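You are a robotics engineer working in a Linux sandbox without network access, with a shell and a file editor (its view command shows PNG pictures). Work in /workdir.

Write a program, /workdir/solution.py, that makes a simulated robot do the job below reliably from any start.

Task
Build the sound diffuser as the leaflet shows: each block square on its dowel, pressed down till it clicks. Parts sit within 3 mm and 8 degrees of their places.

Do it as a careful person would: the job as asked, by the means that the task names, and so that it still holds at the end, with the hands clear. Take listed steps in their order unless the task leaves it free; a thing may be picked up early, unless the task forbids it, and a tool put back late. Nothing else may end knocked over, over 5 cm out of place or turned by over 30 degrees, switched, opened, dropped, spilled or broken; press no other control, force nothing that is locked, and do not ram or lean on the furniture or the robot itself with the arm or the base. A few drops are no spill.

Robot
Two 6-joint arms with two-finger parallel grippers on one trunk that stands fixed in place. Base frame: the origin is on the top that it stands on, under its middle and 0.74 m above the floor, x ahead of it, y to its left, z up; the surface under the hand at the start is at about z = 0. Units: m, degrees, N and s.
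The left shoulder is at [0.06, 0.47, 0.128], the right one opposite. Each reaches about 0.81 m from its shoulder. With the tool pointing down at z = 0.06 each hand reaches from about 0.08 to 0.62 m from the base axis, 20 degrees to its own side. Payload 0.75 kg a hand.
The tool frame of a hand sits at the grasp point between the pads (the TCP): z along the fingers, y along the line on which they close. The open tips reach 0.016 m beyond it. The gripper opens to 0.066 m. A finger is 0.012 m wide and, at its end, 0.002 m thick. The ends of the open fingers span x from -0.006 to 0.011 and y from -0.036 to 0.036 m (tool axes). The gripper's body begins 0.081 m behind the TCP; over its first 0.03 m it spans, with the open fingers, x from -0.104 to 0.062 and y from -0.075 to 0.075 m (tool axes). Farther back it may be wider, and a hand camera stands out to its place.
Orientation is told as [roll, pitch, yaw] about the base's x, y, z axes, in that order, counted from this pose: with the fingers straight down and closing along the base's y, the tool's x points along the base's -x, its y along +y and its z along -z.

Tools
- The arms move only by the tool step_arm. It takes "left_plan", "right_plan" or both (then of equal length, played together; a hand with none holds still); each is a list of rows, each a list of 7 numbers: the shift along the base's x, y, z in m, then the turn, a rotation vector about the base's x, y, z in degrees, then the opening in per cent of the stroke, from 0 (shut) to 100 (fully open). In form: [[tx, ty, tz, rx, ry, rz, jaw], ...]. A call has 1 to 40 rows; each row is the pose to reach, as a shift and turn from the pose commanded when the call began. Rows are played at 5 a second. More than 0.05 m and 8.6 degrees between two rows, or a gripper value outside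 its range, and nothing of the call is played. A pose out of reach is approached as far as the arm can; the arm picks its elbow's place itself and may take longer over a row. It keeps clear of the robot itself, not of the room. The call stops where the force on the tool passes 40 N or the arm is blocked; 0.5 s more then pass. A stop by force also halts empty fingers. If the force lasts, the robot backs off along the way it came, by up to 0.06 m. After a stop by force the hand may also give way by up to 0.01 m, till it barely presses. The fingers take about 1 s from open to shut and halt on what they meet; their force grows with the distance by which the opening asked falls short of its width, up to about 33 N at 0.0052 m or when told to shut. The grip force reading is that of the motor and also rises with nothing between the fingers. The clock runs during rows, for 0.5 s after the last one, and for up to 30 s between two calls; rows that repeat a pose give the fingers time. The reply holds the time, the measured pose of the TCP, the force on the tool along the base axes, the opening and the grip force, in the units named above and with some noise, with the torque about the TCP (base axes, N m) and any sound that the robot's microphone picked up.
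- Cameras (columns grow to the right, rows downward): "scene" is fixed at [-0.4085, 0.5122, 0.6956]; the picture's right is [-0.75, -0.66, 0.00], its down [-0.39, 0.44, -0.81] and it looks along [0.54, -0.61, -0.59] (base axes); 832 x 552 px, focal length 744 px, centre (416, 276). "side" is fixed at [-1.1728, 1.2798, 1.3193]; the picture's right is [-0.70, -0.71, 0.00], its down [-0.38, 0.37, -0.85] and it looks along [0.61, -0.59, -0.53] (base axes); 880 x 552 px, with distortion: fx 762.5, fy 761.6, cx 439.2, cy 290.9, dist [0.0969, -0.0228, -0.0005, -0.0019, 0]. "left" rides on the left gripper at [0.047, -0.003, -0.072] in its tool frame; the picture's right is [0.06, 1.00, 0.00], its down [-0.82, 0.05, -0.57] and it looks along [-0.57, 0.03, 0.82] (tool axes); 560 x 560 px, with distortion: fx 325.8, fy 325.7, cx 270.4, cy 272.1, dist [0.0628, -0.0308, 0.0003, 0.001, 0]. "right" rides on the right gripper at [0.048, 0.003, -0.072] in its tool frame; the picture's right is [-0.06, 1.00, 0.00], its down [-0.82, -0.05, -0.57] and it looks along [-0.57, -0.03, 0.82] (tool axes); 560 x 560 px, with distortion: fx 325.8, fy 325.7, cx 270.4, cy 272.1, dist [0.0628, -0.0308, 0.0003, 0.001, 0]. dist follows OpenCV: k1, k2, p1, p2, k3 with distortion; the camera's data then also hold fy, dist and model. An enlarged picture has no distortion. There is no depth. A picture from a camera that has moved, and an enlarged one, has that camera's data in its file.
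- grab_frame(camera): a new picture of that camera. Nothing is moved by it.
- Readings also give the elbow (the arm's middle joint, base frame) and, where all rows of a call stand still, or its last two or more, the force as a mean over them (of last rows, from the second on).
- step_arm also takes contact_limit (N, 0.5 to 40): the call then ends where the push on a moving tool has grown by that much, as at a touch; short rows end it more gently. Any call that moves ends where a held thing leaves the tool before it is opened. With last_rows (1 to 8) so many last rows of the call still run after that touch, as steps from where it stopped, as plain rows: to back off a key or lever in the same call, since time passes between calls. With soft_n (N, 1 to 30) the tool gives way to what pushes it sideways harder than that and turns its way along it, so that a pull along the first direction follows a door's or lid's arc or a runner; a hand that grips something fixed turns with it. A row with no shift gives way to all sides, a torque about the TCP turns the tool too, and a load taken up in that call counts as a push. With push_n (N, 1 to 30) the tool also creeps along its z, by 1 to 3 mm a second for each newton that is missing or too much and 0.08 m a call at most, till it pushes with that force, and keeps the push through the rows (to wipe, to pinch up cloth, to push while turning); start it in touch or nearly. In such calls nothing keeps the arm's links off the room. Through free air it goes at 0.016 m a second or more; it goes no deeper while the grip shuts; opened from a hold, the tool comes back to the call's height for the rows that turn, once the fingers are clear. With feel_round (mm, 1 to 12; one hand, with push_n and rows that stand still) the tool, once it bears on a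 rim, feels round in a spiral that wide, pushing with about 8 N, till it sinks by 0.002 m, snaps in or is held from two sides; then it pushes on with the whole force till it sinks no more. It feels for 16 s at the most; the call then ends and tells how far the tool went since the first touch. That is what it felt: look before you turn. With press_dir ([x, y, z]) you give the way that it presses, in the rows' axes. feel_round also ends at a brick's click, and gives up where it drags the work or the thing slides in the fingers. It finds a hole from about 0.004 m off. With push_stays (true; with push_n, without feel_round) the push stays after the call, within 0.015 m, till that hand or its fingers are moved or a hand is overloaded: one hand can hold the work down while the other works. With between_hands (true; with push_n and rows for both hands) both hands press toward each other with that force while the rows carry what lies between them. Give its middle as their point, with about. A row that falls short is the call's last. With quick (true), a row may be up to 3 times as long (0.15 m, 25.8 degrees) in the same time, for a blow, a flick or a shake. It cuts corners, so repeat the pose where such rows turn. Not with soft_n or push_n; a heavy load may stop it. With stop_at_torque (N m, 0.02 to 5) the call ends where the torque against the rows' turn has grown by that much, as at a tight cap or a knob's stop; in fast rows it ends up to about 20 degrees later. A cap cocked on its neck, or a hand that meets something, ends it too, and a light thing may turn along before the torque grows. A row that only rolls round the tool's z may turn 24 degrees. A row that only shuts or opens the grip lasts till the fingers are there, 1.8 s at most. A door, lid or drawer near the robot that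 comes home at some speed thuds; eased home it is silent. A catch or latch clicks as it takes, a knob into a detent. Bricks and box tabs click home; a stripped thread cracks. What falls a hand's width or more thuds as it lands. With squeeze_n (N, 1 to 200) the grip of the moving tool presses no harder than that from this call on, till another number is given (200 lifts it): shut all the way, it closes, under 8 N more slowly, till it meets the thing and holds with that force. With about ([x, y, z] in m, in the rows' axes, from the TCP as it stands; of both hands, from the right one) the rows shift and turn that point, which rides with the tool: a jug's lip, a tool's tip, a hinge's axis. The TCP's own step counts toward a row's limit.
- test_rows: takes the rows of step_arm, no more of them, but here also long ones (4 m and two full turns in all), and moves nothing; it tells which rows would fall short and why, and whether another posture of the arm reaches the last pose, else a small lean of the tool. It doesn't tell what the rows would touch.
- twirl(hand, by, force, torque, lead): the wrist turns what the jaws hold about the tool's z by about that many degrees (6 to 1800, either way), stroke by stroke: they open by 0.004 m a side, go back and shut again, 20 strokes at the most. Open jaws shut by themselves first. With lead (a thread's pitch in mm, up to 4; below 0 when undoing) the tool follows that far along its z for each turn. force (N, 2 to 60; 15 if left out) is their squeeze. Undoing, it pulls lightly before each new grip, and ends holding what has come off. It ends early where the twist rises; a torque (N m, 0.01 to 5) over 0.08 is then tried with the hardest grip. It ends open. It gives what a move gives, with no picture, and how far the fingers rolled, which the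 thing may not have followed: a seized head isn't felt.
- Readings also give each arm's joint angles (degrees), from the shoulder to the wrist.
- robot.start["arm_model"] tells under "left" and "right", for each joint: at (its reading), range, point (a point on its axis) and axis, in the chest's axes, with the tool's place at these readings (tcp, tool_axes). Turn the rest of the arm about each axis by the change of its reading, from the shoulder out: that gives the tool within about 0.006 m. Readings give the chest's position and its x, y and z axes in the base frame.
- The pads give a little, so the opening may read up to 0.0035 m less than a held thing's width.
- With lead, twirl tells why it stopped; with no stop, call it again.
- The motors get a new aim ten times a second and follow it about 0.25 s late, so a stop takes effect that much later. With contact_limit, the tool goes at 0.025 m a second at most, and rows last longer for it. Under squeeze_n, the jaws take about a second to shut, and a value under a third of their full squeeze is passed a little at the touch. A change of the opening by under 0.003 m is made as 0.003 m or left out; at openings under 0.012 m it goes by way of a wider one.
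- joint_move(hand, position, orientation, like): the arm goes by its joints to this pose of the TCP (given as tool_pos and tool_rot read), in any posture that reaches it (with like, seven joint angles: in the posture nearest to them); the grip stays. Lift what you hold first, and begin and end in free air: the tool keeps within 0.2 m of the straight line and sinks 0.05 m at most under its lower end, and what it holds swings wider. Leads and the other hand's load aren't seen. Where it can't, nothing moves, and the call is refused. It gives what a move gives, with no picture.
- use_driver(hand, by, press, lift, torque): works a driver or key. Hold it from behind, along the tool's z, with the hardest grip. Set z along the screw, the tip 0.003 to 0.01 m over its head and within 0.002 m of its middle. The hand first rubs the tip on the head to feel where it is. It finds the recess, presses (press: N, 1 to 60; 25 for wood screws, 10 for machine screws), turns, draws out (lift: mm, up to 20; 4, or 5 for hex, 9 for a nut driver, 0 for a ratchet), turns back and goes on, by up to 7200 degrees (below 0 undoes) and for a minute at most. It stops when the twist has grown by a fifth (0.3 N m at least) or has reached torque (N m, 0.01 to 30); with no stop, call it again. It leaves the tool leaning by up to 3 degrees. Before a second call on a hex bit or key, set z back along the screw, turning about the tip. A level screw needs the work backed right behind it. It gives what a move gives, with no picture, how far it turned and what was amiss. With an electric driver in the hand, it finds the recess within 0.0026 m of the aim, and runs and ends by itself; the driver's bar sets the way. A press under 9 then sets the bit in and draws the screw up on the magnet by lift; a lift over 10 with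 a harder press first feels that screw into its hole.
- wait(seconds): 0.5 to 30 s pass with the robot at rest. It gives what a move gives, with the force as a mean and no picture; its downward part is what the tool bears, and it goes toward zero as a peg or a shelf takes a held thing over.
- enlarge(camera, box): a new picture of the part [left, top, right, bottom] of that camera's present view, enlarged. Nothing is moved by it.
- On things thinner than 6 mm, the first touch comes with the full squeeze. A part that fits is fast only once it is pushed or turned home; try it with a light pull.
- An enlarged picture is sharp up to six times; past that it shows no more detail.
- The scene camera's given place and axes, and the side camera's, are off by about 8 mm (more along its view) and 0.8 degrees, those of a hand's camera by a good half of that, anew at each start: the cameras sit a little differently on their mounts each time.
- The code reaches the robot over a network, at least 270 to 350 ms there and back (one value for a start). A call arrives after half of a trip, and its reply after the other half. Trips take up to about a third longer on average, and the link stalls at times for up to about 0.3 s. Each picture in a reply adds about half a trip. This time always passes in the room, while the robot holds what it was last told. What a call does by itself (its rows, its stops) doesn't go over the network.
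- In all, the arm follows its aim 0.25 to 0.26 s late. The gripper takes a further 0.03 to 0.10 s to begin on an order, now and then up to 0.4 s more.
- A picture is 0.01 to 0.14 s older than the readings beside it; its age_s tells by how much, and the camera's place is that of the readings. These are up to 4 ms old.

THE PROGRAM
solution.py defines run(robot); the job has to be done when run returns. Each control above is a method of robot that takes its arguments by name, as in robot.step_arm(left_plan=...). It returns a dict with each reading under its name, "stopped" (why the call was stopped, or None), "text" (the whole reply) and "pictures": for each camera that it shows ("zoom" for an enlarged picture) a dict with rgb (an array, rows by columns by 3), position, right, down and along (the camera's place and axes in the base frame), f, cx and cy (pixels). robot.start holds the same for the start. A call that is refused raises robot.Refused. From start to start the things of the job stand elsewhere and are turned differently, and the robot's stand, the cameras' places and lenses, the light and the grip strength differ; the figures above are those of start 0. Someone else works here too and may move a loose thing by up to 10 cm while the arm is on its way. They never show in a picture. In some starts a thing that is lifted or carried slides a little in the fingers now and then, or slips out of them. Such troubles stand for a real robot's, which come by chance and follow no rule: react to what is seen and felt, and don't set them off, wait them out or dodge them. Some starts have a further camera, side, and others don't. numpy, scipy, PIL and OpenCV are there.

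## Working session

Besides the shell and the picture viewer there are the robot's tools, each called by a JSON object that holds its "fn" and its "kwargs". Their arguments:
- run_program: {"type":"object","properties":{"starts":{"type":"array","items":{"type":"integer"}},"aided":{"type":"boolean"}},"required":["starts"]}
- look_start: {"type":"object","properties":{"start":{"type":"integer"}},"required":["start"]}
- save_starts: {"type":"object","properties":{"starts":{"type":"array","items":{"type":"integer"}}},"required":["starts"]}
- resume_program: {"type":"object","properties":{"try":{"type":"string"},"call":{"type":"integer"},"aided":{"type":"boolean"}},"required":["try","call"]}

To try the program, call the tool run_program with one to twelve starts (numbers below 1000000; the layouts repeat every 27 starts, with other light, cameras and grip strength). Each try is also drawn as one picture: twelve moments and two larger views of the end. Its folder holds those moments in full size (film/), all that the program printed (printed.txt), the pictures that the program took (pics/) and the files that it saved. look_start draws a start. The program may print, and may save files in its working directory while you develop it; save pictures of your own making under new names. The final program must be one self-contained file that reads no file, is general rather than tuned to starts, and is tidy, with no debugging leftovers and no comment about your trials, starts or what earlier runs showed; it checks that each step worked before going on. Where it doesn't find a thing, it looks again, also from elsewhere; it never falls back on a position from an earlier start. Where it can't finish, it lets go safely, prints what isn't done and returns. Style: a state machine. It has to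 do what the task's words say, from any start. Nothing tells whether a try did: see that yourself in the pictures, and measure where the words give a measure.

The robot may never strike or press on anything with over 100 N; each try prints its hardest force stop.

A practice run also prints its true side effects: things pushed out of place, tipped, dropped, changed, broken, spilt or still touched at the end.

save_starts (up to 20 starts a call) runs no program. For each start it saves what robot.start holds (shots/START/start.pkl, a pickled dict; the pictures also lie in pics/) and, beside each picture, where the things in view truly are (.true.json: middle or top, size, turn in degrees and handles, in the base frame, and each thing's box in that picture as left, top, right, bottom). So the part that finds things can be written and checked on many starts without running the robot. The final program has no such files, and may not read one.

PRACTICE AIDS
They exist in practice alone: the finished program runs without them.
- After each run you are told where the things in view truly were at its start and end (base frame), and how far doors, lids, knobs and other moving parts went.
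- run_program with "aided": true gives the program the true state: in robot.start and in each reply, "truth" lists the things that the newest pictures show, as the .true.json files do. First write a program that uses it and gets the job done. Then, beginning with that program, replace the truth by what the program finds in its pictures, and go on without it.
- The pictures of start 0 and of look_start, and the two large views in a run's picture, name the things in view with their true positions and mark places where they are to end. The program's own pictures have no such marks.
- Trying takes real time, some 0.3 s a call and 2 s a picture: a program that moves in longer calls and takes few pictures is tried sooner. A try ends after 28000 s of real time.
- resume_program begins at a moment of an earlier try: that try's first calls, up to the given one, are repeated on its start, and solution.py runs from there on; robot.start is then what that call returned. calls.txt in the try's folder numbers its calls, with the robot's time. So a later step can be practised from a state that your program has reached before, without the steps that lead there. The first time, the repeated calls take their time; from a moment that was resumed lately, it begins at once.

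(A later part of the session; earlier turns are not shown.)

```bash
cd /workdir/dev; cat src/a_base.py src/b_vision.py
```

```text
"""Builds the sound diffuser: twenty blocks, each pressed on to its dowel in the leaflet's order.

Each arm first calibrates its joints and its camera on the board, then the table is surveyed. A block
that lies on its side is stood up on a free spot, hole down, taken again from above, lined up with its
dowel by eye and pressed till it clicks. Lengths are in metres, angles in radians, poses are 4 x 4.
"""
import contextlib
import functools
import itertools
from collections import Counter, namedtuple

import cv2
import numpy as np
from scipy.ndimage import distance_transform_edt, gaussian_filter, map_coordinates
from scipy.optimize import least_squares
from scipy.sparse.csgraph import dijkstra
from scipy.spatial.transform import Rotation

# ---------------------------------------------------------------------------------------- the kit

DEG = np.pi / 180
WIDTH = 0.038
HOLE = 0.009
LENGTH = {"cream": 0.03, "yellow": 0.05, "red": 0.07, "teal": 0.09, "brown": 0.11}  # in the order of the steps
LEAFLET = (("red", "cream", "teal", "yellow", "brown"),  # "from above", with the hangers at the top
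           ("teal", "brown", "red", "cream", "yellow"),
           ("cream", "yellow", "teal", "brown", "red"),
           ("brown", "red", "cream", "yellow", "teal"))
SLOTS = list(itertools.product(range(4), range(5)))
PITCH = 0.04
FIRST_ROW = 0.052                           # the board's frame: middle of its face, y toward the hangers
SLAB = np.array([0.11, 0.098, 0.011])       # half sizes
FACE_Z = 0.027
DOWEL_HEIGHT = 0.013
DOWEL_RADIUS, DOWEL_TIP = 0.004, 0.00275    # of the shank and of the chamfered tip
HANGER = np.array([0.009, 0.021, 0.001])    # half sizes
HANGER_AT = (0.07, 0.099)

# --------------------------------------------------------------------------------------- geometry

X, Y, Z = np.eye(3)
CORNERS = np.array(list(itertools.product((-1, 1), repeat=3)), float)
LATTICE = np.array([point for point in itertools.product(np.linspace(-1, 1, 5), repeat=3) if max(map(abs, point)) == 1])


def rx(a):
    c, s = np.cos(a), np.sin(a)
    return np.array([[1, 0, 0], [0, c, -s], [0, s, c]])


def ry(a):
    c, s = np.cos(a), np.sin(a)
    return np.array([[c, 0, s], [0, 1, 0], [-s, 0, c]])


def rz(a):
    c, s = np.cos(a), np.sin(a)
    return np.array([[c, -s, 0], [s, c, 0], [0, 0, 1]])


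def frame(rotation=np.eye(3), place=(0, 0, 0)):
    pose = np.eye(4)
    pose[:3, :3] = rotation
    pose[:3, 3] = place
    return pose


def shift(x=0.0, y=0.0, z=0.0):
    return frame(place=(x, y, z))


def inverse(pose):
    return frame(pose[:3, :3].T, -pose[:3, :3].T @ pose[:3, 3])


def apply(pose, points):
    return np.asarray(points) @ pose[:3, :3].T + pose[:3, 3]


def difference(pose, origin):
    """The turn and the shift, in base axes, that lead from origin to pose."""
    turn = cv2.Rodrigues(pose[:3, :3] @ origin[:3, :3].T)[0].ravel()
    return np.concatenate([turn, pose[:3, 3] - origin[:3, 3]])


def displaced(pose, step):
    """The pose after a turn about its own origin and a shift; undoes difference()."""
    step = np.asarray(step, float)
    return frame(cv2.Rodrigues(step[:3])[0] @ pose[:3, :3], pose[:3, 3] + step[3:])


def distance(a, b):
    return float(np.linalg.norm(a[:3, 3] - b[:3, 3]))


def angle(a, b):
    return float(np.linalg.norm(difference(a, b)[:3]))


def heading(vector):
    return float(np.arctan2(vector[1], vector[0]))


def slot_pose(slot):
    """The foot of a dowel in the board's frame."""
    return shift(PITCH * (slot[1] - 2), FIRST_ROW - PITCH * slot[0])


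def seat_pose(colour, slot):
    """The middle of a block that is pressed home, in the board's frame."""
    return slot_pose(slot) @ shift(z=LENGTH[colour] / 2)


# ------------------------------------------------------------------------------------- kinematics

SHOULDER = {"left": np.array([0.06, 0.47, 0.128]), "right": np.array([0.06, -0.47, 0.128])}
OUTWARD = {"left": 1, "right": -1}
MIRROR = {"left": np.array([-1, 1, 1, -1, 1, -1]), "right": np.ones(6)}
UPPER_ARM, ELBOW_BEND, FOREARM, HAND = 0.30585, 11.227 * DEG, 0.3, 0.1997
DOWN = np.diag([-1.0, 1.0, -1.0])
WRIST_TO_TOOL = np.array([[0.0, 0, 1], [0, 1, 0], [-1, 0, 0]])
JOINT_LOW = np.array([-170, -98, 22, -168, 18, -168]) * DEG     # clear of the stops and the singular postures
JOINT_HIGH = np.array([170, 64, 165, 168, 120, 168]) * DEG
STROKE = 0.066
TIP = 0.016                                                     # of the fingers, beyond the tool's origin


def tool_axes(yaw, lean=0.0, roll=0.0):
    """Fingers down, leaning toward the heading yaw, with the camera on the side that they lean away from."""
    return rz(yaw) @ ry(-lean) @ rx(roll) @ DOWN


def linkage(side, q):
    """The elbow, the wrist and the tool's pose at these joint angles."""
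    base = rz(q[0])
    elbow = SHOULDER[side] + base @ ry(q[1] + ELBOW_BEND)[:, 2] * UPPER_ARM
    forearm = base @ ry(q[1] + q[2] - np.pi / 2)
    wrist = elbow + forearm[:, 0] * FOREARM
    hand = forearm @ rx(q[3]) @ ry(q[4]) @ rx(q[5])
    return elbow, wrist, frame(hand @ WRIST_TO_TOOL, wrist + hand[:, 0] * HAND)


def forward(side, q):
    return linkage(side, q)[2]


def solve(side, pose):
    """Joint angles for a tool pose, elbow up; a wrist out of reach gives the stretched arm."""
    hand = pose[:3, :3] @ WRIST_TO_TOOL.T
    wrist = pose[:3, 3] - hand[:, 0] * HAND - SHOULDER[side]
    span = min(max(float(wrist @ wrist), 0.01) ** 0.5, UPPER_ARM + FOREARM - 1e-6)
    at_shoulder = np.arccos((UPPER_ARM ** 2 + span ** 2 - FOREARM ** 2) / (2 * UPPER_ARM * span))
    at_elbow = np.arccos((UPPER_ARM ** 2 + FOREARM ** 2 - span ** 2) / (2 * UPPER_ARM * FOREARM))
    q0 = heading(wrist)
    q1 = np.arctan2(np.hypot(wrist[0], wrist[1]), wrist[2]) - at_shoulder - ELBOW_BEND
    q2 = ELBOW_BEND + np.pi - at_elbow
    rest = (rz(q0) @ ry(q1 + q2 - np.pi / 2)).T @ hand
    return np.array([q0, q1, q2, np.arctan2(rest[1, 0], -rest[2, 0]), np.arccos(min(max(rest[0, 0], -1), 1)),
                     np.arctan2(rest[0, 1], rest[0, 2])])


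def reach(side, pose, margin=0.0):
    """Joint angles for a pose that the arm takes with ease, or None."""
    q = solve(side, pose)
    return q if (q > JOINT_LOW + margin).all() and (q < JOINT_HIGH - margin).all() else None


def jacobian(side, q, point=(0, 0, 0)):
    """Turn and shift of a point of the tool for each joint."""
    at = shift(*point)
    pose = forward(side, q) @ at
    return np.array([difference(forward(side, q + 1e-4 * e) @ at, pose) for e in np.eye(6)]).T / 1e-4


def weight_torque(q):
    """What the arm's own weight asks of each joint, in N m."""
    forearm = ry(q[1] + q[2] - np.pi / 2)
    pitch = forearm @ rx(q[3]) @ ry(q[4])
    hand = pitch @ rx(q[5]) @ [0.09, 0, 0.015]
    wrist = 8.83 * np.array([-hand[1], hand[0], 0])
    elbow = wrist[1] + 4.15 * forearm[0, 0]
    shoulder = elbow + 22.4 * UPPER_ARM * np.sin(q[1] + ELBOW_BEND)
    return np.array([0, shoulder, elbow, wrist @ forearm[:, 0], wrist @ pitch[:, 1], wrist @ pitch[:, 0]])


# ----------------------------------------------------------------------------------------- vision

FINGER = np.array([(x, y, z) for z, xs, ys in ((0.016, (-0.006, 0.011), (0, 0.003)),     # on +y, from its pad outward
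                                               (-0.01, (-0.014, 0.018), (0.001, 0.012)),
                                               (-0.045, (-0.026, 0.032), (0.003, 0.025)),
                                               (-0.06, (-0.027, 0.032), (0.004, 0.025))) for x in xs for y in ys])


class Box:
    """A rigid box: the pose of its middle, its half sizes and the name of its colour."""

    def __init__(self, colour, pose, half):
        self.colour, self.pose, self.half = colour, pose, np.asarray(half, float)

    def corners(self):
        return apply(self.pose, CORNERS * self.half)

    def moved(self, motion):
        return Box(self.colour, motion @ self.pose, self.half)


class Block(Box):
    """A block; its z runs along its length, and hole is the evidence that the hole is in the -z end."""

    def __init__(self, colour, pose):
        super().__init__(colour, pose, (WIDTH / 2, WIDTH / 2, LENGTH[colour] / 2))
        self.hole = 0.0
        self.failures = 0

    def add_evidence(self, hole):
        """Turns the frame over where the hole turns out to be in the other end."""
        self.hole += hole
        if self.hole < 0:
            self.pose, self.hole = self.pose @ frame(rx(np.pi)), -self.hole


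def colour_classes(rgb, table):
    """Masks by colour. table is the table's (log red / green, log blue / green, green) in the same light."""
    log = np.log(rgb + 4)
    a = log[..., 0] - log[..., 1] - table[0]
    b = log[..., 2] - log[..., 1] - table[1]
    bright = rgb[..., 1] / table[2]
    warm = (a > 0.13) & (a < 0.68)
    reddish = b > 0.31 - 1.12 * a
    glaring = rgb[..., 0] > 235
    wood = (warm & ~reddish | glaring & (a < 0.3)) & (b > -0.6) & (bright > 0.3)
    return {"table": (abs(a) < 0.11) & (b > -0.3) & (b < 0.1) & (bright < 1.9) & ~glaring,
            "teal": a < -0.2,
            "red": a > 0.68,
            "yellow": warm & (b < -0.5),
            "brown": warm & (a > 0.25) & (b > -0.5) & (reddish | (bright < 0.5)),
            "cream": wood,
            "wood": wood}


class View:
    """One picture of a hand's camera, with what the arm read when it was taken."""

    def __init__(self, picture, side, reading, gap, table):
        self.rgb = np.array(picture["rgb"], np.uint8)
        self.focal = np.array([picture["f"], picture.get("fy", picture["f"])])
        self.centre = np.array([picture["cx"], picture["cy"]]) - 0.5
        self.dist = np.array(picture.get("dist", np.zeros(5)), float)
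        self.size = np.array(self.rgb.shape[1::-1])
        self.side, self.reading, self.gap = side, reading, gap
        self.pose = self.tool = self.fingers = None
        smooth = cv2.GaussianBlur(np.float32(self.rgb), (0, 0), 0.9)
        log = np.log(smooth[::3, ::3] + 4).reshape(-1, 3)
        tone = np.column_stack([log[:, 0] - log[:, 1], log[:, 2] - log[:, 1], smooth[::3, ::3, 1].ravel()])
        green = (abs(tone[:, 0] - table[0]) < 0.1) & (abs(tone[:, 1] - table[1]) < 0.15) & (tone[:, 2] > 40)
        self.table = np.median(tone[green], axis=0) if green.sum() > 600 else table
        self.masks = colour_classes(smooth, self.table)

    def place(self, tool, mount):
        """Sets where the camera was, and masks the fingers."""
        self.tool, self.pose = tool, tool @ mount
        mask = np.zeros(self.rgb.shape[:2], np.uint8)
        for sign in (-1, 1):
            outline = self.project(apply(tool, (FINGER + Y * self.gap / 2) * [1, sign, 1]))
            cv2.fillConvexPoly(mask, cv2.convexHull(outline.clip(-5000, 5000).astype(np.int32)), 1)
        self.fingers = cv2.dilate(mask, np.ones((13, 13), np.uint8)) > 0

    def project(self, points):
        local = (points - self.pose[:3, 3]) @ self.pose[:3, :3]
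        depth = np.maximum(local[..., 2], 1e-4)
        x, y = local[..., 0] / depth, local[..., 1] / depth
        r = np.minimum(x * x + y * y, 2.5)
        k1, k2, p1, p2 = self.dist[:4]
        radial = 1 + r * (k1 + k2 * r)
        xy = np.clip(x * y, -2, 2)
        return np.stack([x * radial + 2 * p1 * xy + p2 * (r + 2 * np.minimum(x * x, 2.5)),
                         y * radial + 2 * p2 * xy + p1 * (r + 2 * np.minimum(y * y, 2.5))], -1) * self.focal + self.centre

    def pixels(self, points, behind_fingers=False):
        """Rows and columns of these points, and which of them the picture shows."""
        uv = self.project(points)
        shown = ((uv > 4) & (uv < self.size - 5)).all(-1)
        index = np.where(shown[..., None], uv + 0.5, 0).astype(int)
        index = index[..., 1], index[..., 0]
        return index, shown if behind_fingers else shown & ~self.fingers[index]

    def cells(self):
        """pixels() for each of the LEVELS above the grid."""
        return (self.pixels(GRID.points(z)) for z in LEVELS)

    def sample(self, uv):
        return np.float32(cv2.remap(self.rgb, np.float32(uv), None, cv2.INTER_LINEAR, borderMode=cv2.BORDER_REPLICATE))

    def covered(self, boxes, margin):
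        """The pixels of these boxes, grown by a margin."""
        mask = np.zeros(self.rgb.shape[:2], np.uint8)
        for box in boxes:
            points = apply(box.pose, LATTICE * (box.half + margin))
            local = apply(inverse(self.pose), points)
            points = points[np.hypot(local[:, 0], local[:, 1]) < 3 * local[:, 2]]
            if len(points):
                cv2.fillConvexPoly(mask, cv2.convexHull(self.project(points).astype(np.int32)), 1)
        return mask > 0

    def hidden(self, points, boxes):
        """Which points have one of these boxes between them and the camera."""
        hidden = np.zeros(len(points), bool)
        rays = points - self.pose[:3, 3]
        short = 1 - 0.003 / np.linalg.norm(rays, axis=1)
        for box in boxes:
            eye = (self.pose[:3, 3] - box.pose[:3, 3]) @ box.pose[:3, :3]
            local = rays @ box.pose[:3, :3] + 1e-12
            half = box.half + 0.0006
            low, high = (-half - eye) / local, (half - eye) / local
            enter, leave = np.minimum(low, high).max(1), np.maximum(low, high).min(1)
            hidden |= (enter < leave) & (enter < short) & (leave > 0)
        return hidden


def box_edges(view, box):
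    """Samples on the edges that face the camera: rows of point, direction, inner point, is it the outline."""
    eye = apply(inverse(box.pose), view.pose[:3, 3])
    rows = [np.zeros((0, 10))]
    for k, si, sj in itertools.product(range(3), (-1, 1), (-1, 1)):
        i, j = (k + 1) % 3, (k + 2) % 3
        faces = int(si * eye[i] > box.half[i]) + int(sj * eye[j] > box.half[j])
        if faces:
            ends = np.zeros((2, 3))
            ends[:, i], ends[:, j], ends[:, k] = si * box.half[i], sj * box.half[j], (-box.half[k], box.half[k])
            span = np.linalg.norm(np.diff(view.project(apply(box.pose, ends)), axis=0))
            count = int(np.clip(span / 10, 1, 40))
            points = ends[0] + (np.arange(count)[:, None] + 0.75) / (count + 0.5) * (ends[1] - ends[0])
            rows.append(np.column_stack([apply(box.pose, points), np.tile(box.pose[:3, k], (count, 1)),
                                         apply(box.pose, points * 0.99), np.full(count, faces == 1)]))
    return np.vstack(rows)


def dowel_edges(view, tips):
    """The same rows for dowels: round their flat tips, and along their outlines."""
    ahead = (tips - view.pose[:3, 3]) * [1, 1, 0]
    ahead /= np.linalg.norm(ahead, axis=1, keepdims=True)
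    chamfer = DOWEL_RADIUS - DOWEL_TIP

    def rows(turn, radius, depth, upright=False):
        out, middle = ahead @ rz(turn * DEG).T, tips - Z * depth
        return np.column_stack([middle + out * radius, np.cross(Z, out) * (not upright) + Z * upright, middle, np.ones(len(tips))])

    tip = [rows(turn, DOWEL_TIP, 0) for turn in range(0, 360, 45)]
    outline = ([rows(turn, DOWEL_RADIUS, depth, True) for turn in (-92, 92) for depth in (0.004, 0.009)]
               + [rows(turn, DOWEL_RADIUS, DOWEL_HEIGHT) for turn in (135, 180, 225)]
               + [rows(turn, DOWEL_RADIUS, chamfer) for turn in (-55, 55)])
    return [("tip", np.vstack(tip), None), ("dowel", np.vstack(outline), None)]


def find_edges(view, rows, colour, radius):
    """Searches across each sample for steps in colour: the normals, up to three places on each, their weights."""
    uv = view.project(rows[:, :3])
    along = view.project(rows[:, :3] + 1e-3 * rows[:, 3:6]) - uv
    along /= np.linalg.norm(along, axis=1, keepdims=True) + 1e-12
    normal = along[:, ::-1] * [-1, 1]
    normal *= np.sign(((uv - view.project(rows[:, 6:9])) * normal).sum(1, keepdims=True))
    across = np.arange(-radius - 2.5, radius + 2.6, 0.5)
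    strip = np.arange(-3, 4) if colour in view.masks else np.arange(-1, 2)
    grid = uv[:, None, None] + across[:, None, None] * normal[:, None, None] + strip[:, None] * along[:, None, None]
    profile = view.sample(grid.reshape(len(uv), -1, 2)).reshape(len(uv), len(across), len(strip), 3).mean(2)
    step = profile[:, 7:-3] - profile[:, 3:-7]
    strength = np.linalg.norm(step, axis=2)
    inside, outside = colour_classes(profile[:, :-10], view.table), colour_classes(profile[:, 10:], view.table)
    contrast = strength / (profile[:, 5:-5].mean(2) + 25)
    if colour in view.masks:
        own = inside[colour] | (profile[:, :-10].max(2) < 32) & ~inside["table"]
        alike = outside[colour] | (profile[:, 10:].max(2) < 32) & ~outside["table"]
        weight = np.clip((contrast - 0.05) / 0.2, 0, 1) * own * np.where(rows[:, 9:] > 0, np.where(outside[colour], 0.35, 1), alike)
    else:
        wood = inside["wood"] | inside["brown"]
        weight = np.clip((contrast - 0.04) / 0.15, 0, 1) * wood * np.where(step.sum(2) < 0, *((1, 0) if colour == "tip" else (0.5, 0.8)))
    before, peak, after = strength[:, :-2], strength[:, 1:-1], strength[:, 2:]
    weight = weight[:, 1:-1] * ((peak >= before) & (peak > after))
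    offset = across[6:-6] + np.clip(0.25 * (before - after) / np.minimum(before - 2 * peak + after, -1e-6), -0.5, 0.5)
    best = np.argsort(-weight, axis=1)[:, :3]
    places = np.take_along_axis(offset, best, 1) + (uv * normal).sum(1, keepdims=True)
    return normal, places, np.take_along_axis(weight, best, 1)


class Fit:
    """A rigid thing's pose, fitted to the edges in one view.

    parts are its boxes and dowels the tips of its bare dowels, both in its own frame; spread is how far
    (turn, shift) the guess may be off, along the tool's axes if the thing is held; radii are the search
    widths in pixels, and others may hide it.
    support is the share of the expected edges that were found, count their number.
    """

    def __init__(self, view, guess, parts, spread, radii, others=(), dowels=(), held=False):
        self.pose, self.support, self.count = guess, 0.0, 0.0
        axes = np.kron(np.eye(2), view.tool[:3, :3] if held else np.eye(3))
        prior = axes @ np.diag(spread ** -2) @ axes.T
        for radius in radii:
            boxes = [part.moved(self.pose) for part in parts]
            groups = [(box.colour, box_edges(view, box), box) for box in boxes if box.colour != "brass"]
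            groups += dowel_edges(view, apply(self.pose, dowels)) if len(dowels) else []
            found = []
            for colour, rows, owner in groups:
                rows = rows[view.pixels(rows[:, :3], held)[1]]
                if owner is None:
                    size = DOWEL_RADIUS * view.focal[0] / np.linalg.norm(rows[:, :3] - view.pose[:3, 3], axis=1)
                    rows = rows[size > (radius if colour == "tip" else max(radius, 6))]
                rows = rows[~view.hidden(rows[:, :3], [box for box in [*boxes, *others] if box is not owner])]
                if len(rows):
                    found.append((apply(inverse(self.pose), rows[:, :3]), *find_edges(view, rows, colour, radius)))
            if not found:
                return
            local, normal, places, weights = map(np.concatenate, zip(*found))
            for sigma in np.geomspace(radius / 1.5, max(0.7, radius / 6), 6):
                points = apply(self.pose, local)
                seen = (view.project(points + 1e-5 * np.eye(4, 3, -1)[:, None]) * normal).sum(2)
                slope = (seen[1:] - seen[0]).T / 1e-5
                errors = places - seen[0][:, None]
                share = weights * np.exp(-0.5 * (errors / sigma) ** 2)
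                total = share.sum(1)
                error = (share * errors).sum(1) / (total + 1e-12)
                trust = total / (total + 0.15) * weights.max(1) / sigma ** 2
                design = np.hstack([np.cross(points - self.pose[:3, 3], slope), slope])
                pull = design.T @ (trust * error) - prior @ difference(self.pose, guess)
                self.pose = displaced(self.pose, np.linalg.solve(design.T @ (design * trust[:, None]) + prior, pull))
            hit = ((abs(errors) < 1.0) & (weights > 0.1)).any(1)
            self.support, self.count = float(hit.mean()), int(hit.sum())


def fit_block(view, block, spread, radii, others=(), held=False):
    return Fit(view, block.pose, [Box(block.colour, np.eye(4), block.half)], spread, radii, others, held=held)


def spread(tilt, yaw, level, height):
    """Six standard deviations from degrees and millimetres."""
    return np.array([tilt * DEG, tilt * DEG, yaw * DEG, level / 1000, level / 1000, height / 1000])


class Board:
    """The dowel board and the blocks that are on it, by slot and in its own frame."""

    def __init__(self, pose):
        self.pose = pose
        self.seated = {}

    def parts(self):
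        hangers = [Box("brass", shift(sign * HANGER_AT[0], HANGER_AT[1], HANGER[2]), HANGER) for sign in (-1, 1)]
        return [Box("wood", shift(z=-SLAB[2]), SLAB), *hangers, *self.seated.values()]

    def boxes(self):
        return [part.moved(self.pose) for part in self.parts()]

    def open_slots(self, colour):
        return [slot for slot in SLOTS if LEAFLET[slot[0]][slot[1]] == colour and slot not in self.seated]

    def neighbours(self, slot):
        """The heights of the blocks round a slot, by their direction."""
        return {(column - slot[1], slot[0] - row): LENGTH[block.colour] for (row, column), block in self.seated.items()
                if max(abs(row - slot[0]), abs(column - slot[1])) == 1}

    def dowels(self):
        return np.array([slot_pose(slot)[:3, 3] + Z * DOWEL_HEIGHT for slot in SLOTS if slot not in self.seated])

    def fit(self, view, doubt, radii, others=(), guess=None):
        return Fit(view, self.pose if guess is None else guess, self.parts(), doubt, radii, others, self.dowels())

    def refit(self, view, others):
        """The best fit within a few millimetres of the board's last pose."""
        level = frame(rz(heading(self.pose[:3, 0])), (*self.pose[:2, 3], FACE_Z))
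        steps = [0 * X] + [rz(turn * DEG) @ X * 0.003 for turn in range(0, 360, 60)]
        fits = [self.fit(view, spread(0.3, 0.5, 2, 1), (8, 4, 2), others, shift(*step) @ level) for step in steps]
        if max(fit.support for fit in fits) < 0.55:
            fits.append(self.fit(view, spread(0.3, 3, 8, 1), (24, 12, 8, 4, 2), others, level))
        return max(fits, key=lambda fit: fit.count)

    def search(self, view, radius, turn, others=()):
        """The best fit within this radius and this turn of the board's last pose."""
        face = LATTICE[LATTICE[:, 2] == 1] * [1, 1, 0]
        rim = face[abs(face).max(1) == 1]
        marks = [("wood", "table", face * (SLAB - 0.006)), ("table", "wood", rim * (SLAB + 0.016))]
        marks += [(block.colour, "table", apply(block.pose, face[[6, 8, 16, 18]] * block.half + Z * block.half[2]))
                  for block in self.seated.values()]
        steps = np.arange(-radius, radius + 0.001, 0.01)
        places = np.array([(*(self.pose[:2, 3] + step), FACE_Z) for step in itertools.product(steps, steps)])
        best = []
        for yaw in heading(self.pose[:3, 0]) + np.arange(-turn, turn + DEG, 5 * DEG):
            score = 0
            for colour, foil, points in marks:
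                index, shown = view.pixels(places[:, None] + points @ rz(yaw).T)
                score = score + ((view.masks[colour][index] - 1.5 * view.masks[foil][index]) * shown).sum(1)
            best.append((score.max(), frame(rz(yaw), places[score.argmax()])))
        guesses = [guess for _, guess in sorted(best, key=lambda pair: -pair[0])[:4]]
        if turn > np.pi / 4:
            guesses = [guess @ frame(rz(k * np.pi / 2)) for guess in guesses[:2] for k in range(4)]
        fits = [self.fit(view, spread(4, 5, 15, 15), (24, 12, 6, 3, 3), others, guess) for guess in guesses]
        return max(fits, key=lambda fit: fit.count)


class Grid:
    """Square cells over the table; rows run along x, columns along y."""

    def __init__(self, cell, low=(-0.12, -0.76), high=(0.8, 0.8)):
        self.cell, self.low = cell, np.array(low)
        self.shape = tuple(int(n) for n in np.ceil((np.array(high) - low) / cell))

    def points(self, z=0.0):
        x, y = np.indices(self.shape) * self.cell + self.low[:, None, None]
        return np.stack([x, y, np.full(self.shape, z)], -1)

    def index(self, points):
        index = np.clip((points[..., :2] - self.low) / self.cell + 0.5, 0, np.array(self.shape) - 1).astype(int)
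        return index[..., 0], index[..., 1]

    def fill(self, image, points, value):
        """Paints the convex hull of these points."""
        cells = (points[:, 1::-1] - self.low[::-1]) / self.cell
        cv2.fillConvexPoly(image, cv2.convexHull((cells * 16).astype(np.int32)), value, shift=4)

    def rectangles(self, inner, outer, half, yaws, rim, count):
        """The best (score, place, yaw) of rectangles with inner inside and outer on a rim round them."""
        radius = int((np.hypot(*half) + rim) / self.cell) + 1
        cells = (np.indices((2 * radius + 1,) * 2).transpose(1, 2, 0) - radius) * self.cell
        scores = np.zeros((len(yaws), *self.shape), np.float32)
        for score, yaw in zip(scores, yaws):
            beyond = (abs(cells @ rz(yaw)[:2, :2]) - half).max(2)
            for image, kernel, share in ((inner, beyond < 0, 1.0), (outer, (beyond > 0) & (beyond < rim), 0.5)):
                score += cv2.filter2D(np.float32(image), -1, np.float32(kernel * share / kernel.sum()),
                                      borderType=cv2.BORDER_CONSTANT)
        best, results = scores.max(0), []
        for _ in range(count):
            row, column = np.unravel_index(np.argmax(best), self.shape)
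            results.append((float(best[row, column]), self.low + np.array([row, column]) * self.cell,
                            yaws[np.argmax(scores[:, row, column])]))
            cv2.circle(best, (int(column), int(row)), int(0.028 / self.cell), -9, -1)
        return results


GRID = Grid(0.004)
LEVELS = (0.004, 0.014, 0.026, 0.034, 0.046, 0.066, 0.086, 0.106)
```

```bash
cd /workdir/dev; cat src/c_arm.py src/d_world.py
```

```text
# ---------------------------------------------------------------------------------------- the arms

SOFTNESS = np.array([0.29, 0.29, 0.25, 0.9, 0.9, 0.9]) * DEG            # a joint's give for each N m
SAG = SOFTNESS / 2                                                      # the same under the arm's own weight
FRICTION = np.array([0.33, 0.2, 0.42, 0.16, 0.16, 0.3]) * DEG           # how far a joint trails its aim
SHOULDER_FRICTION = 0.066 * DEG                                         # more for each N m
ROW_SHIFT, ROW_TURN = 0.04, 7 * DEG
OPEN, SHUT = 100, 0


class Trouble(Exception):
    """A step did not work; the job looks again and goes on from what it sees."""


class NoWay(Trouble):
    """An arm can't get somewhere; it hasn't moved."""


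def camera_pose(picture):
    axes = np.array([picture["right"], picture["down"], picture["along"]]).T
    return frame(Rotation.from_matrix(axes).as_matrix(), picture["position"])


def straight(side, start, end, step=ROW_SHIFT):
    """Joint angles along the straight line between two poses, a row apart."""
    change = difference(end, start)
    count = int(np.ceil(max(angle(end, start) / ROW_TURN, distance(end, start) / step, 1)))
    return [solve(side, displaced(start, change * (k + 1) / count)) for k in range(count)]


def swing(side, start, end):
    """Joint angles along the straight line between two postures, a row apart."""
    poses = [forward(side, start + (end - start) * share) for share in np.linspace(0, 1, 9)]
    rows = max(max(angle(a, b) / ROW_TURN, distance(a, b) / ROW_SHIFT) for a, b in zip(poses, poses[1:]))
    count = int(np.ceil(max(8 * rows, 1)))
    return [start + (end - start) * (k + 1) / count for k in range(count)]


class Arm:
    """One arm. Its poses are true ones: the calibration, the sag and the joints' friction are allowed for here."""

    def __init__(self, robot, side):
        self.robot, self.side = robot, side
        self.offsets = np.zeros(6)
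        self.jaw = OPEN
        self.clicked = False
        self.take(robot.start)
        self.command = self.aim(self.q)
        self.given_mount = self.mount = inverse(self.pose) @ camera_pose(robot.start["pictures"][side])

    @property
    def q(self):
        return self.reading + self.offsets

    @property
    def pose(self):
        return forward(self.side, self.q)

    def take(self, reply):
        axes = Rotation.from_euler("xyz", reply[f"{self.side}_tool_rot"], degrees=True).as_matrix() @ DOWN
        self.reading = solve(self.side, frame(axes, reply[f"{self.side}_tool_pos"]))
        self.gap = reply[f"{self.side}_finger_gap"]
        self.grip_force = reply[f"{self.side}_grasp_force"]
        self.reply = reply
        self.clicked |= any(line.startswith("heard") and ("snap" in line or "click" in line)
                            for line in reply.get("text", "").splitlines())

    def aim(self, q):
        """The pose to command so that the arm hangs at these joint angles."""
        return forward(self.side, q - self.offsets - SAG * weight_torque(q))

    def jump(self, q):
        """Goes by the robot's own joint move, which also makes the commanded pose known again."""
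        aim = self.aim(q)
        like = solve(self.side, aim) * MIRROR[self.side] / DEG
        orientation = Rotation.from_matrix(aim[:3, :3] @ DOWN).as_euler("xyz", degrees=True)
        self.take(self.robot.joint_move(hand=self.side, position=aim[:3, 3].tolist(), orientation=orientation.tolist(),
                                        like=np.insert(like, 2, 0).tolist()))
        self.command = aim
        if self.reply["stopped"]:
            self.command = self.aim(self.q)
            raise Trouble(self.reply["stopped"])

    def resync(self):
        """Makes the commanded pose known again, where the robot's joint move allows that."""
        with contextlib.suppress(self.robot.Refused):
            self.jump(self.q)

    def play(self, postures, **options):
        """Plays joint angles as rows; tells whether they ran to their end."""
        aims, last = [], self.command
        for q in postures:
            aim = self.aim(q)
            count = int(max(angle(aim, last) / (8.4 * DEG), distance(aim, last) / 0.049)) + 1
            aims += [displaced(last, difference(aim, last) * (k + 1) / count) for k in range(count)]
            last = aim
        while aims:
            steps = [difference(aim, self.command) for aim in aims[:40]]
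            steps = list(itertools.takewhile(lambda step: np.linalg.norm(step[:3]) < 160 * DEG, steps))
            aims = aims[len(steps):]
            rows = [[*step[3:].tolist(), *(step[:3] / DEG).tolist(), self.jaw] for step in steps]
            self.take(self.robot.step_arm(**{f"{self.side}_plan": rows}, **options))
            self.command = displaced(self.command, steps[-1])
            if self.reply["stopped"]:
                self.command = self.aim(self.q)
                return False
        return True

    def leads(self, path):
        """The path, with each joint aimed ahead by its friction."""
        last, sense, ahead = self.q, np.zeros(6), []
        for q in path:
            moves = abs(q - last) > 0.04 * DEG
            sense, last = np.where(moves, np.sign(q - last), sense), np.where(moves, q, last)
            ahead.append(q + sense * (FRICTION + np.eye(6)[1] * SHOULDER_FRICTION * abs(weight_torque(q)[1])))
        return ahead

    def follow(self, path, trim=0.0):
        ahead = self.leads(path)
        if not self.play([*ahead[:-1], ahead[-1] + trim, ahead[-1] + trim, path[-1]]):
            raise Trouble(self.reply["stopped"])

    def line(self, pose, step=0.02):
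        self.follow(straight(self.side, self.pose, pose, step))

    def settle(self, pose, tolerance, point=np.eye(4), tries=6):
        """Corrects till a point that rides with the tool is within the tolerance; returns what is left."""
        goal, trim = solve(self.side, pose), np.zeros(6)
        for attempt in range(tries + 1):
            miss = difference(self.pose @ point, pose @ point)
            error = float(np.linalg.norm(miss * [0.04, 0.04, 0.03, 1, 1, 0.4]))
            if error < tolerance or attempt == tries:
                return error
            self.follow([goal], trim)
            trim = np.clip(trim + 0.5 * (goal - self.q), -0.5 * DEG, 0.5 * DEG)

    def push(self, pose, point, force, first=0.0):
        """Presses a point that rides with the tool straight down at this pose, from a first force up to this one."""
        goal = solve(self.side, pose)
        give = SOFTNESS * (jacobian(self.side, goal, point[:3, 3])[3:].T @ -Z)
        self.play([goal + give * load for load in (*np.arange(first + 2, force, 2), force, force)])

    def grip(self, jaw):
        self.jaw = jaw
        self.take(self.robot.step_arm(**{f"{self.side}_plan": [[0, 0, 0, 0, 0, 0, jaw]] * 2}))

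    def holds(self):
        return abs(self.gap - WIDTH) < 0.006 and self.grip_force > 5

    def view(self, table):
        picture = self.robot.grab_frame(camera=self.side)["pictures"][self.side]
        view = View(picture, self.side, self.reading, self.gap, table)
        self.locate(view)
        return view

    def locate(self, view):
        view.place(forward(self.side, view.reading + self.offsets), self.mount)

    def looking(self, target, reach_of_eye, axes):
        """The tool pose with these axes that has the target this far from the camera and clear of the fingers."""
        return frame(axes, target - axes @ (self.mount[:3, 3] + ry(-22 * DEG)[:, 2] * reach_of_eye))


def calibrate(arms, board, sightings):
    """Fits the joints' offsets, the cameras' mounts and the board's place to (view, the board's pose in it) pairs."""
    sides = sorted({view.side for view, _ in sightings})
    doubt = np.concatenate([[1, 1, 1], *[[*np.full(6, 2 * DEG), *spread(0.5, 0.5, 4, 4)] for _ in sides]])

    def unpack(x):
        x = x * doubt
        settings = {side: (own[:6], displaced(arms[side].given_mount, own[6:]))
                    for side, own in zip(sides, x[3:].reshape(-1, 12))}
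        return frame(rz(heading(board.pose[:3, 0]) + x[2]), (*(board.pose[:2, 3] + x[:2]), FACE_Z)), settings

    def residuals(x):
        pose, settings = unpack(x)
        errors = [difference(forward(view.side, view.reading + settings[view.side][0]) @ settings[view.side][1] @ seen, pose)
                  for view, seen in sightings]
        return np.concatenate([(errors / spread(0.15, 0.1, 0.4, 0.5)).ravel(), x])

    result = least_squares(residuals, np.zeros(len(doubt)), loss="soft_l1", f_scale=2.0)
    board.pose, settings = unpack(result.x)
    for side in sides:
        arms[side].offsets, arms[side].mount = settings[side]
    for view, _ in sightings:
        arms[view.side].locate(view)
    return np.linalg.norm(result.fun[:6 * len(sightings)].reshape(-1, 6), axis=1)


# --------------------------------------------------------------------------------------- the table

TABLE_TONE = np.array([-0.09, -0.30, 85.0])     # a first guess; each picture refines it
LEAFLET_SLOPE = np.tan(60 * DEG)                # the leaflets face the robot and lean back
LINK_RADII = (0.025, 0.025, 0.03, 0.035)        # end of the upper arm, elbow, forearm, wrist
CLUTTER = 0.11                                  # the height of whatever can't be seen past
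VOXEL = 2 * GRID.cell
UNSEEN, FREE, OTHER = 0, 1, 2
LABELS = {colour: 3 + k for k, colour in enumerate(LENGTH)}


def body_points(xs, ys, zs, margin, spacing=0.02):
    """Rows of point and margin on the surface of a box in the tool's frame."""
    axes = [np.linspace(low, high, int(np.ceil((high - low) / spacing)) + 1) for low, high in (xs, ys, zs)]
    return [(*point, margin) for point in itertools.product(*axes)
            if any(value in (axis[0], axis[-1]) for value, axis in zip(point, axes))]


BODY = np.array(body_points((-0.031, 0.031), (-0.076, 0.076), (-0.107, -0.079), 0.005, 0.03)     # rail
                + body_points((0.043, 0.065), (-0.01, 0.01), (-0.096, -0.075), 0.005, 0.025)     # camera
                + body_points((-0.108, -0.055), (-0.026, 0.026), (-0.15, -0.105), 0.005, 0.03)   # housing opposite
                + body_points((-0.035, 0.035), (-0.035, 0.035), (-0.17, -0.12), 0.008, 0.05))    # motor
FINGER_POINTS = np.vstack([np.linspace(a, b, count, endpoint=False).reshape(-1, 3) for a, b, count in
                           zip(FINGER.reshape(-1, 4, 3), FINGER.reshape(-1, 4, 3)[1:], (4, 4, 2))])


@functools.lru_cache(maxsize=64)
def hand_points(gap):
    """The gripper as rows of point and margin."""
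    fingers = np.vstack([(FINGER_POINTS + Y * gap / 2) * [1, sign, 1] for sign in (-1, 1)])
    return np.vstack([np.column_stack([fingers, np.full(len(fingers), 0.001)]), BODY])


def box_distances(points, boxes):
    """For each point the distance to the nearest box, below zero inside."""
    poses, halves = np.array([box.pose for box in boxes]), np.array([box.half for box in boxes])
    beyond = abs((points - poses[:, None, :3, 3]) @ poses[:, :3, :3]) - halves[:, None]
    return (np.sqrt((np.maximum(beyond, 0) ** 2).sum(2)) + np.minimum(beyond.max(2), 0)).min(0)


def resting(colour, place, yaw, lying):
    """A block on the table: upright, or on its side with its z toward the heading yaw."""
    axes = rz(yaw) @ (ry(np.pi / 2) if lying else np.eye(3))
    return Block(colour, frame(axes, (*place[:2], (WIDTH if lying else LENGTH[colour]) / 2)))


def showing(view, block, others):
    """How many of a block's surface samples the view should show, and the shares in its colour and the table's."""
    points = apply(block.pose, LATTICE[(abs(LATTICE) == 1).sum(1) == 1] * block.half)
    index, shown = view.pixels(points)
    shown &= ~view.hidden(points, [block, *others])
    count = max(int(shown.sum()), 1)
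    return count, view.masks[block.colour][index][shown].sum() / count, view.masks["table"][index][shown].sum() / count


def nearer_end(camera, block):
    """Which end of a block faces a camera, and the angle that a hole there would take up, the narrow way."""
    eye = apply(inverse(block.pose), camera[:3, 3])
    end = np.sign(eye[2])
    ray = eye - Z * end * block.half[2]
    return end, HOLE * end * ray[2] / (ray @ ray)


def hole_evidence(view, block, others):
    """Above zero where the view speaks for the hole being in the -z end, below zero for the +z end."""
    end, size = nearer_end(view.pose, block)
    size *= view.focal[0]
    turn = np.arange(12) * np.pi / 6
    ring = np.column_stack([np.cos(turn), np.sin(turn), 0 * turn])
    points = apply(block.pose, np.vstack([ring * 0.001, ring * 0.0025, ring * 0.01]) + Z * end * block.half[2])
    if size < 4 or not view.pixels(points)[1].all() or view.hidden(points, others).any():
        return 0.0
    light = view.sample(view.project(points)[None]).sum(2)[0] + 6
    ratio = np.percentile(light[:24], 35) / np.median(light[24:])
    return float(-end * np.clip((0.8 - ratio) / 0.15, -1, 1) * min(size / 10, 3))


def likely_poses(views, votes, half):
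    """Poses of a box whose points gather the most votes; votes has an image for each view."""
    def tally(points):
        return sum(image[index] * shown for image, (index, shown) in zip(votes, (view.pixels(points) for view in views)))

    places = np.array([GRID.points(z)[::2, ::2] for z in np.arange(0.02, 0.16, VOXEL)])
    scores = gaussian_filter(np.array([tally(layer) for layer in places]), 1)
    body = np.array(list(itertools.product((-0.85, 0, 0.85), repeat=3))) * half
    random, poses = np.random.default_rng(0), []
    for _ in range(5):
        seed = places.reshape(-1, 3)[scores.argmax()]
        scores[np.linalg.norm(places - seed, axis=3) < 0.04] = -np.inf
        turns, middles = Rotation.random(20, random), np.tile(seed, (20, 1))
        for size in (3, 1, 0.6, 0.35, 0.2, 0.1):
            parents = np.arange(800) % 20
            turns = Rotation.from_rotvec(random.normal(0, 0.4 * size, (800, 3))) * turns[parents]
            middles = middles[parents] + random.normal(0, 0.009 * min(size, 1), (800, 3))
            best = np.argsort(-tally(body @ turns.as_matrix().transpose(0, 2, 1) + middles[:, None]).sum(1))[:20]
            turns, middles = turns[best], middles[best]
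        poses += [frame(turns[k].as_matrix(), middles[k]) for k in (0, 4, 9, 19)]
    return poses


class World:
    """What is known of the table: the board, the loose blocks, and the heights of everything else."""

    def __init__(self):
        self.board = Board(shift(0.3, 0, FACE_Z))           # where to look for it first
        self.blocks = []
        self.tone = TABLE_TONE
        self.mishaps = {side: [] for side in SHOULDER}      # tool poses at which something went wrong
        x, y, _ = np.moveaxis(GRID.points(), -1, 0)
        self.chart(np.where((y < -0.555) | (x > 0.68), 1.0, np.clip((x - 0.46) * LEAFLET_SLOPE, CLUTTER, 0.3)))

    def chart(self, heights):
        """Takes a new map of heights, adds the robot's own post and bases, and measures the space round it all."""
        x, y, _ = np.moveaxis(GRID.points(), -1, 0)
        radius = np.hypot(np.maximum(x, 0), y)
        heights = np.where(radius < 0.06, (radius < 0.05) * (0.11 + 4 * np.clip(0.026 - x, 0, 1)), heights)
        radius = np.hypot(np.maximum(x - SHOULDER["left"][0], 0), abs(y) - SHOULDER["left"][1])
        bases = np.select([radius < 0.052, radius < 0.085, radius < 0.11], [0.3, 0.18, 0.145])
        self.heights = np.float32(np.where((radius < 0.135) & (heights < 1), bases, heights))
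        solid = cv2.dilate(self.heights, np.ones((2, 2)), anchor=(0, 0))[::2, ::2, None] > np.arange(0.001, 0.5, VOXEL)
        self.space = np.float32(np.where(solid, 0.5 - distance_transform_edt(solid), distance_transform_edt(~solid) - 0.5) * VOXEL)

    def boxes(self, without=None):
        return self.board.boxes() + [block for block in self.blocks if block is not without]

    def obstacles(self, without=None):
        dowels = [Box("wood", self.board.pose @ slot_pose(slot), (HOLE / 2, HOLE / 2, DOWEL_HEIGHT))
                  for slot in SLOTS if slot not in self.board.seated]
        return dowels + self.boxes(without)

    def room(self, points, boxes):
        """For each point the distance to the nearest of the mapped things and these boxes, below zero inside."""
        index = (points - [*(GRID.low + GRID.cell / 2), VOXEL / 2]) / VOXEL
        room = map_coordinates(self.space, index.T, order=1, mode="nearest")
        return np.minimum(room, box_distances(points, boxes)) if boxes else room

    def has_room(self, block, boxes):
        return self.room(apply(block.pose, LATTICE * block.half), boxes).min() > 0.008

    def clearances(self, side, q, points, boxes):
        """How far the arm's links in this posture, and these (point, margin) rows on its tool, stay from everything."""
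        elbow, wrist, tool = linkage(side, q)
        crook = SHOULDER[side] + rz(q[0]) @ ry(q[1])[:, 2] * 0.3
        at = np.vstack([crook, elbow, (elbow + wrist) / 2, wrist, apply(tool, points[:, :3])])
        room = self.room(at, [box for box in boxes if distance(box.pose, tool) < 0.3])
        return np.minimum(room, at[:, 2]) - np.append(LINK_RADII, points[:, 3])

    def clearance(self, side, q, points, boxes):
        return float(self.clearances(side, q, points, boxes).min())

    def labels(self, view, boxes):
        """What the view shows at each level above each cell; the given boxes count as OTHER."""
        image = np.full(view.rgb.shape[:2], OTHER, np.uint8)
        for colour, label in LABELS.items():
            image[view.masks[colour]] = label
        image[view.covered(boxes, 0.002)] = OTHER
        image[view.masks["table"]] = FREE
        return np.array([image[index] * shown for index, shown in view.cells()])

    def find_blocks(self, views):
        """Adds the blocks that these views show resting on the table and that aren't known yet."""
        labels = np.array([self.labels(view, self.boxes()) for view in views])
        guesses = []
        for colour, lying in itertools.product(self.missing(), (True, False)):
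            height = WIDTH if lying else LENGTH[colour]
            foot, top = labels[:, 0], labels[:, np.argmin(abs(np.array(LEVELS) - height + 0.004))]
            seen = ((foot != UNSEEN) & (top != UNSEEN) & ((foot != OTHER) | (top != OTHER))).sum(0) + 0.5
            own = ((foot == LABELS[colour]) & (top == LABELS[colour])).sum(0) / seen
            free = ((foot == FREE) | (top == FREE)).sum(0) / seen
            half = np.array([LENGTH[colour] if lying else WIDTH, WIDTH]) / 2
            yaws = np.arange(0, 180 if lying else 90, 10) * DEG
            guesses += [(score, resting(colour, place, yaw, lying))
                        for score, place, yaw in GRID.rectangles(own - free, free - own, half, yaws, 0.012, 10)
                        if score > 0.45]
        self.admit([(score + merit, block) for score, block in guesses if (merit := self.confirm(block, views)) > 0.5], views)

    def find_fallen(self, views):
        """Adds the missing blocks that have come to rest on something else, at any angle."""
        for colour in self.missing():
            blocks = [box for box in self.boxes() if box.colour in LENGTH]
            votes = [np.select([view.masks[colour] & ~view.covered([box for box in blocks if box.colour == colour], 0.002),
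                                view.masks["table"], view.covered(blocks, 0.002)], [1, -3, -0.3], -1.5) for view in views]
            guesses = likely_poses(views, votes, Block(colour, np.eye(4)).half)
            found = [Block(colour, pose) for pose in guesses]
            for block in found:
                self.confirm(block, views, spread(8, 8, 6, 6), (16, 8, 4, 2))
            self.admit([(merit, block) for block in found if (merit := self.confirm(block, views)) > 0.6], views)

    def confirm(self, block, views, doubt=spread(0.3, 8, 5, 1.5), radii=(8, 4, 2)):
        """Fits a guess to the views that show it best; returns how well it agrees with them."""
        others = self.boxes(block)
        ranked = []
        for view in views:
            count, own, _ = showing(view, block, others)
            if count >= 9:
                ranked.append((count * own / distance(view.pose, block.pose), view))
        merits = []
        for _, view in sorted(ranked, key=lambda pair: -pair[0])[:3][::-1]:
            fit = fit_block(view, block, doubt, radii, others)
            merits.append(fit.support * min(fit.count / 12, 1))
            if merits[-1] > 0.5:
                block.pose = fit.pose
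        return float(np.mean(sorted(merits)[-2:])) if merits else 0.0

    def admit(self, found, views):
        """Takes over the best of these (merit, block) pairs, as far as they are missing and fit in."""
        known = len(self.blocks)
        for _, block in sorted(found, key=lambda pair: -pair[0]):
            core = apply(block.pose, LATTICE * (block.half - 0.007))
            if block.colour in self.missing() and core[:, 2].min() > 0 and box_distances(core, self.boxes()).min() > 0:
                self.blocks.append(block)
        for block in self.blocks[known:]:
            block.add_evidence(sum(hole_evidence(view, block, self.boxes(block)) for view in views))
            GRID.fill(self.heights, apply(block.pose, CORNERS * (block.half + 0.008)), 0)
        if len(self.blocks) > known:
            self.chart(self.heights)

    def forget(self, views, suspect=None):
        """Drops the loose blocks that these views show to be gone, and a suspect that they don't confirm."""
        gone = []
        for block in self.blocks:
            shares = [showing(view, block, self.boxes(block)) for view in views if distance(view.pose, block.pose) < 0.45]
            tables = [table for count, _, table in shares if count >= 9]
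            if tables and np.median(tables) > 0.4 or block is suspect and self.confirm(block, views) < 0.7:
                gone.append(block)
        self.blocks = [block for block in self.blocks if block not in gone]
        return gone

    def missing(self):
        """The colours of the blocks that aren't accounted for."""
        known = Counter(block.colour for block in [*self.blocks, *self.board.seated.values()])
        return sorted(Counter(itertools.chain(*LEAFLET)) - known)

    def seat(self, block, slot):
        self.blocks = [other for other in self.blocks if other is not block]
        self.board.seated[slot] = Box(block.colour, seat_pose(block.colour, slot), block.half)

    def carve(self, views):
        """Maps everything but the board and the blocks: a column ends where the table is seen through it."""
        free, seen = np.zeros((2, len(LEVELS), *GRID.shape))
        for view in views:
            telling = view.masks["table"] | ~view.covered(self.boxes(), 0.004)
            for level, (index, shown) in enumerate(view.cells()):
                free[level] += view.masks["table"][index] & shown
                seen[level] += telling[index] & shown
        empty = free > np.minimum(0.4 * seen, 2 + 0.1 * seen)
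        lowest = empty.argmax(0)
        heights = np.float32(np.where(empty.any(0), np.array(LEVELS)[lowest], CLUTTER))
        heights[empty.any(0) & (np.take_along_axis(seen.cumsum(0) - seen, lowest[None], 0)[0] == 0)] = 0
        for box in self.boxes():
            GRID.fill(heights, apply(box.pose, CORNERS * (box.half + 0.008)), 0)
        heights = cv2.morphologyEx(cv2.medianBlur(heights, 3), cv2.MORPH_CLOSE, np.ones((5, 5)))
        x, y, _ = np.moveaxis(GRID.points(), -1, 0)
        table = heights == 0
        screened = cv2.morphologyEx(np.uint8(~table & (x > 0.44) & (x < 0.66) & (y > -0.5)), cv2.MORPH_OPEN, np.ones((19, 61)))
        if screened.any():
            foot = screened.any(1).argmax()
            heights[foot - 7:foot][heights[foot - 7:foot] > LEVELS[-1]] = 0
            heights[foot:] = np.minimum((x[foot:] - x[foot - 1]) * LEAFLET_SLOPE, 0.28) * screened[foot + 4]
        heights[x < 0] = 0
        walls = (y < y[0, table.sum(0) > 15].min()) | (x > x[table.sum(1) > 15, 0].max())
        self.chart(np.where(walls, 1.0, heights))
```

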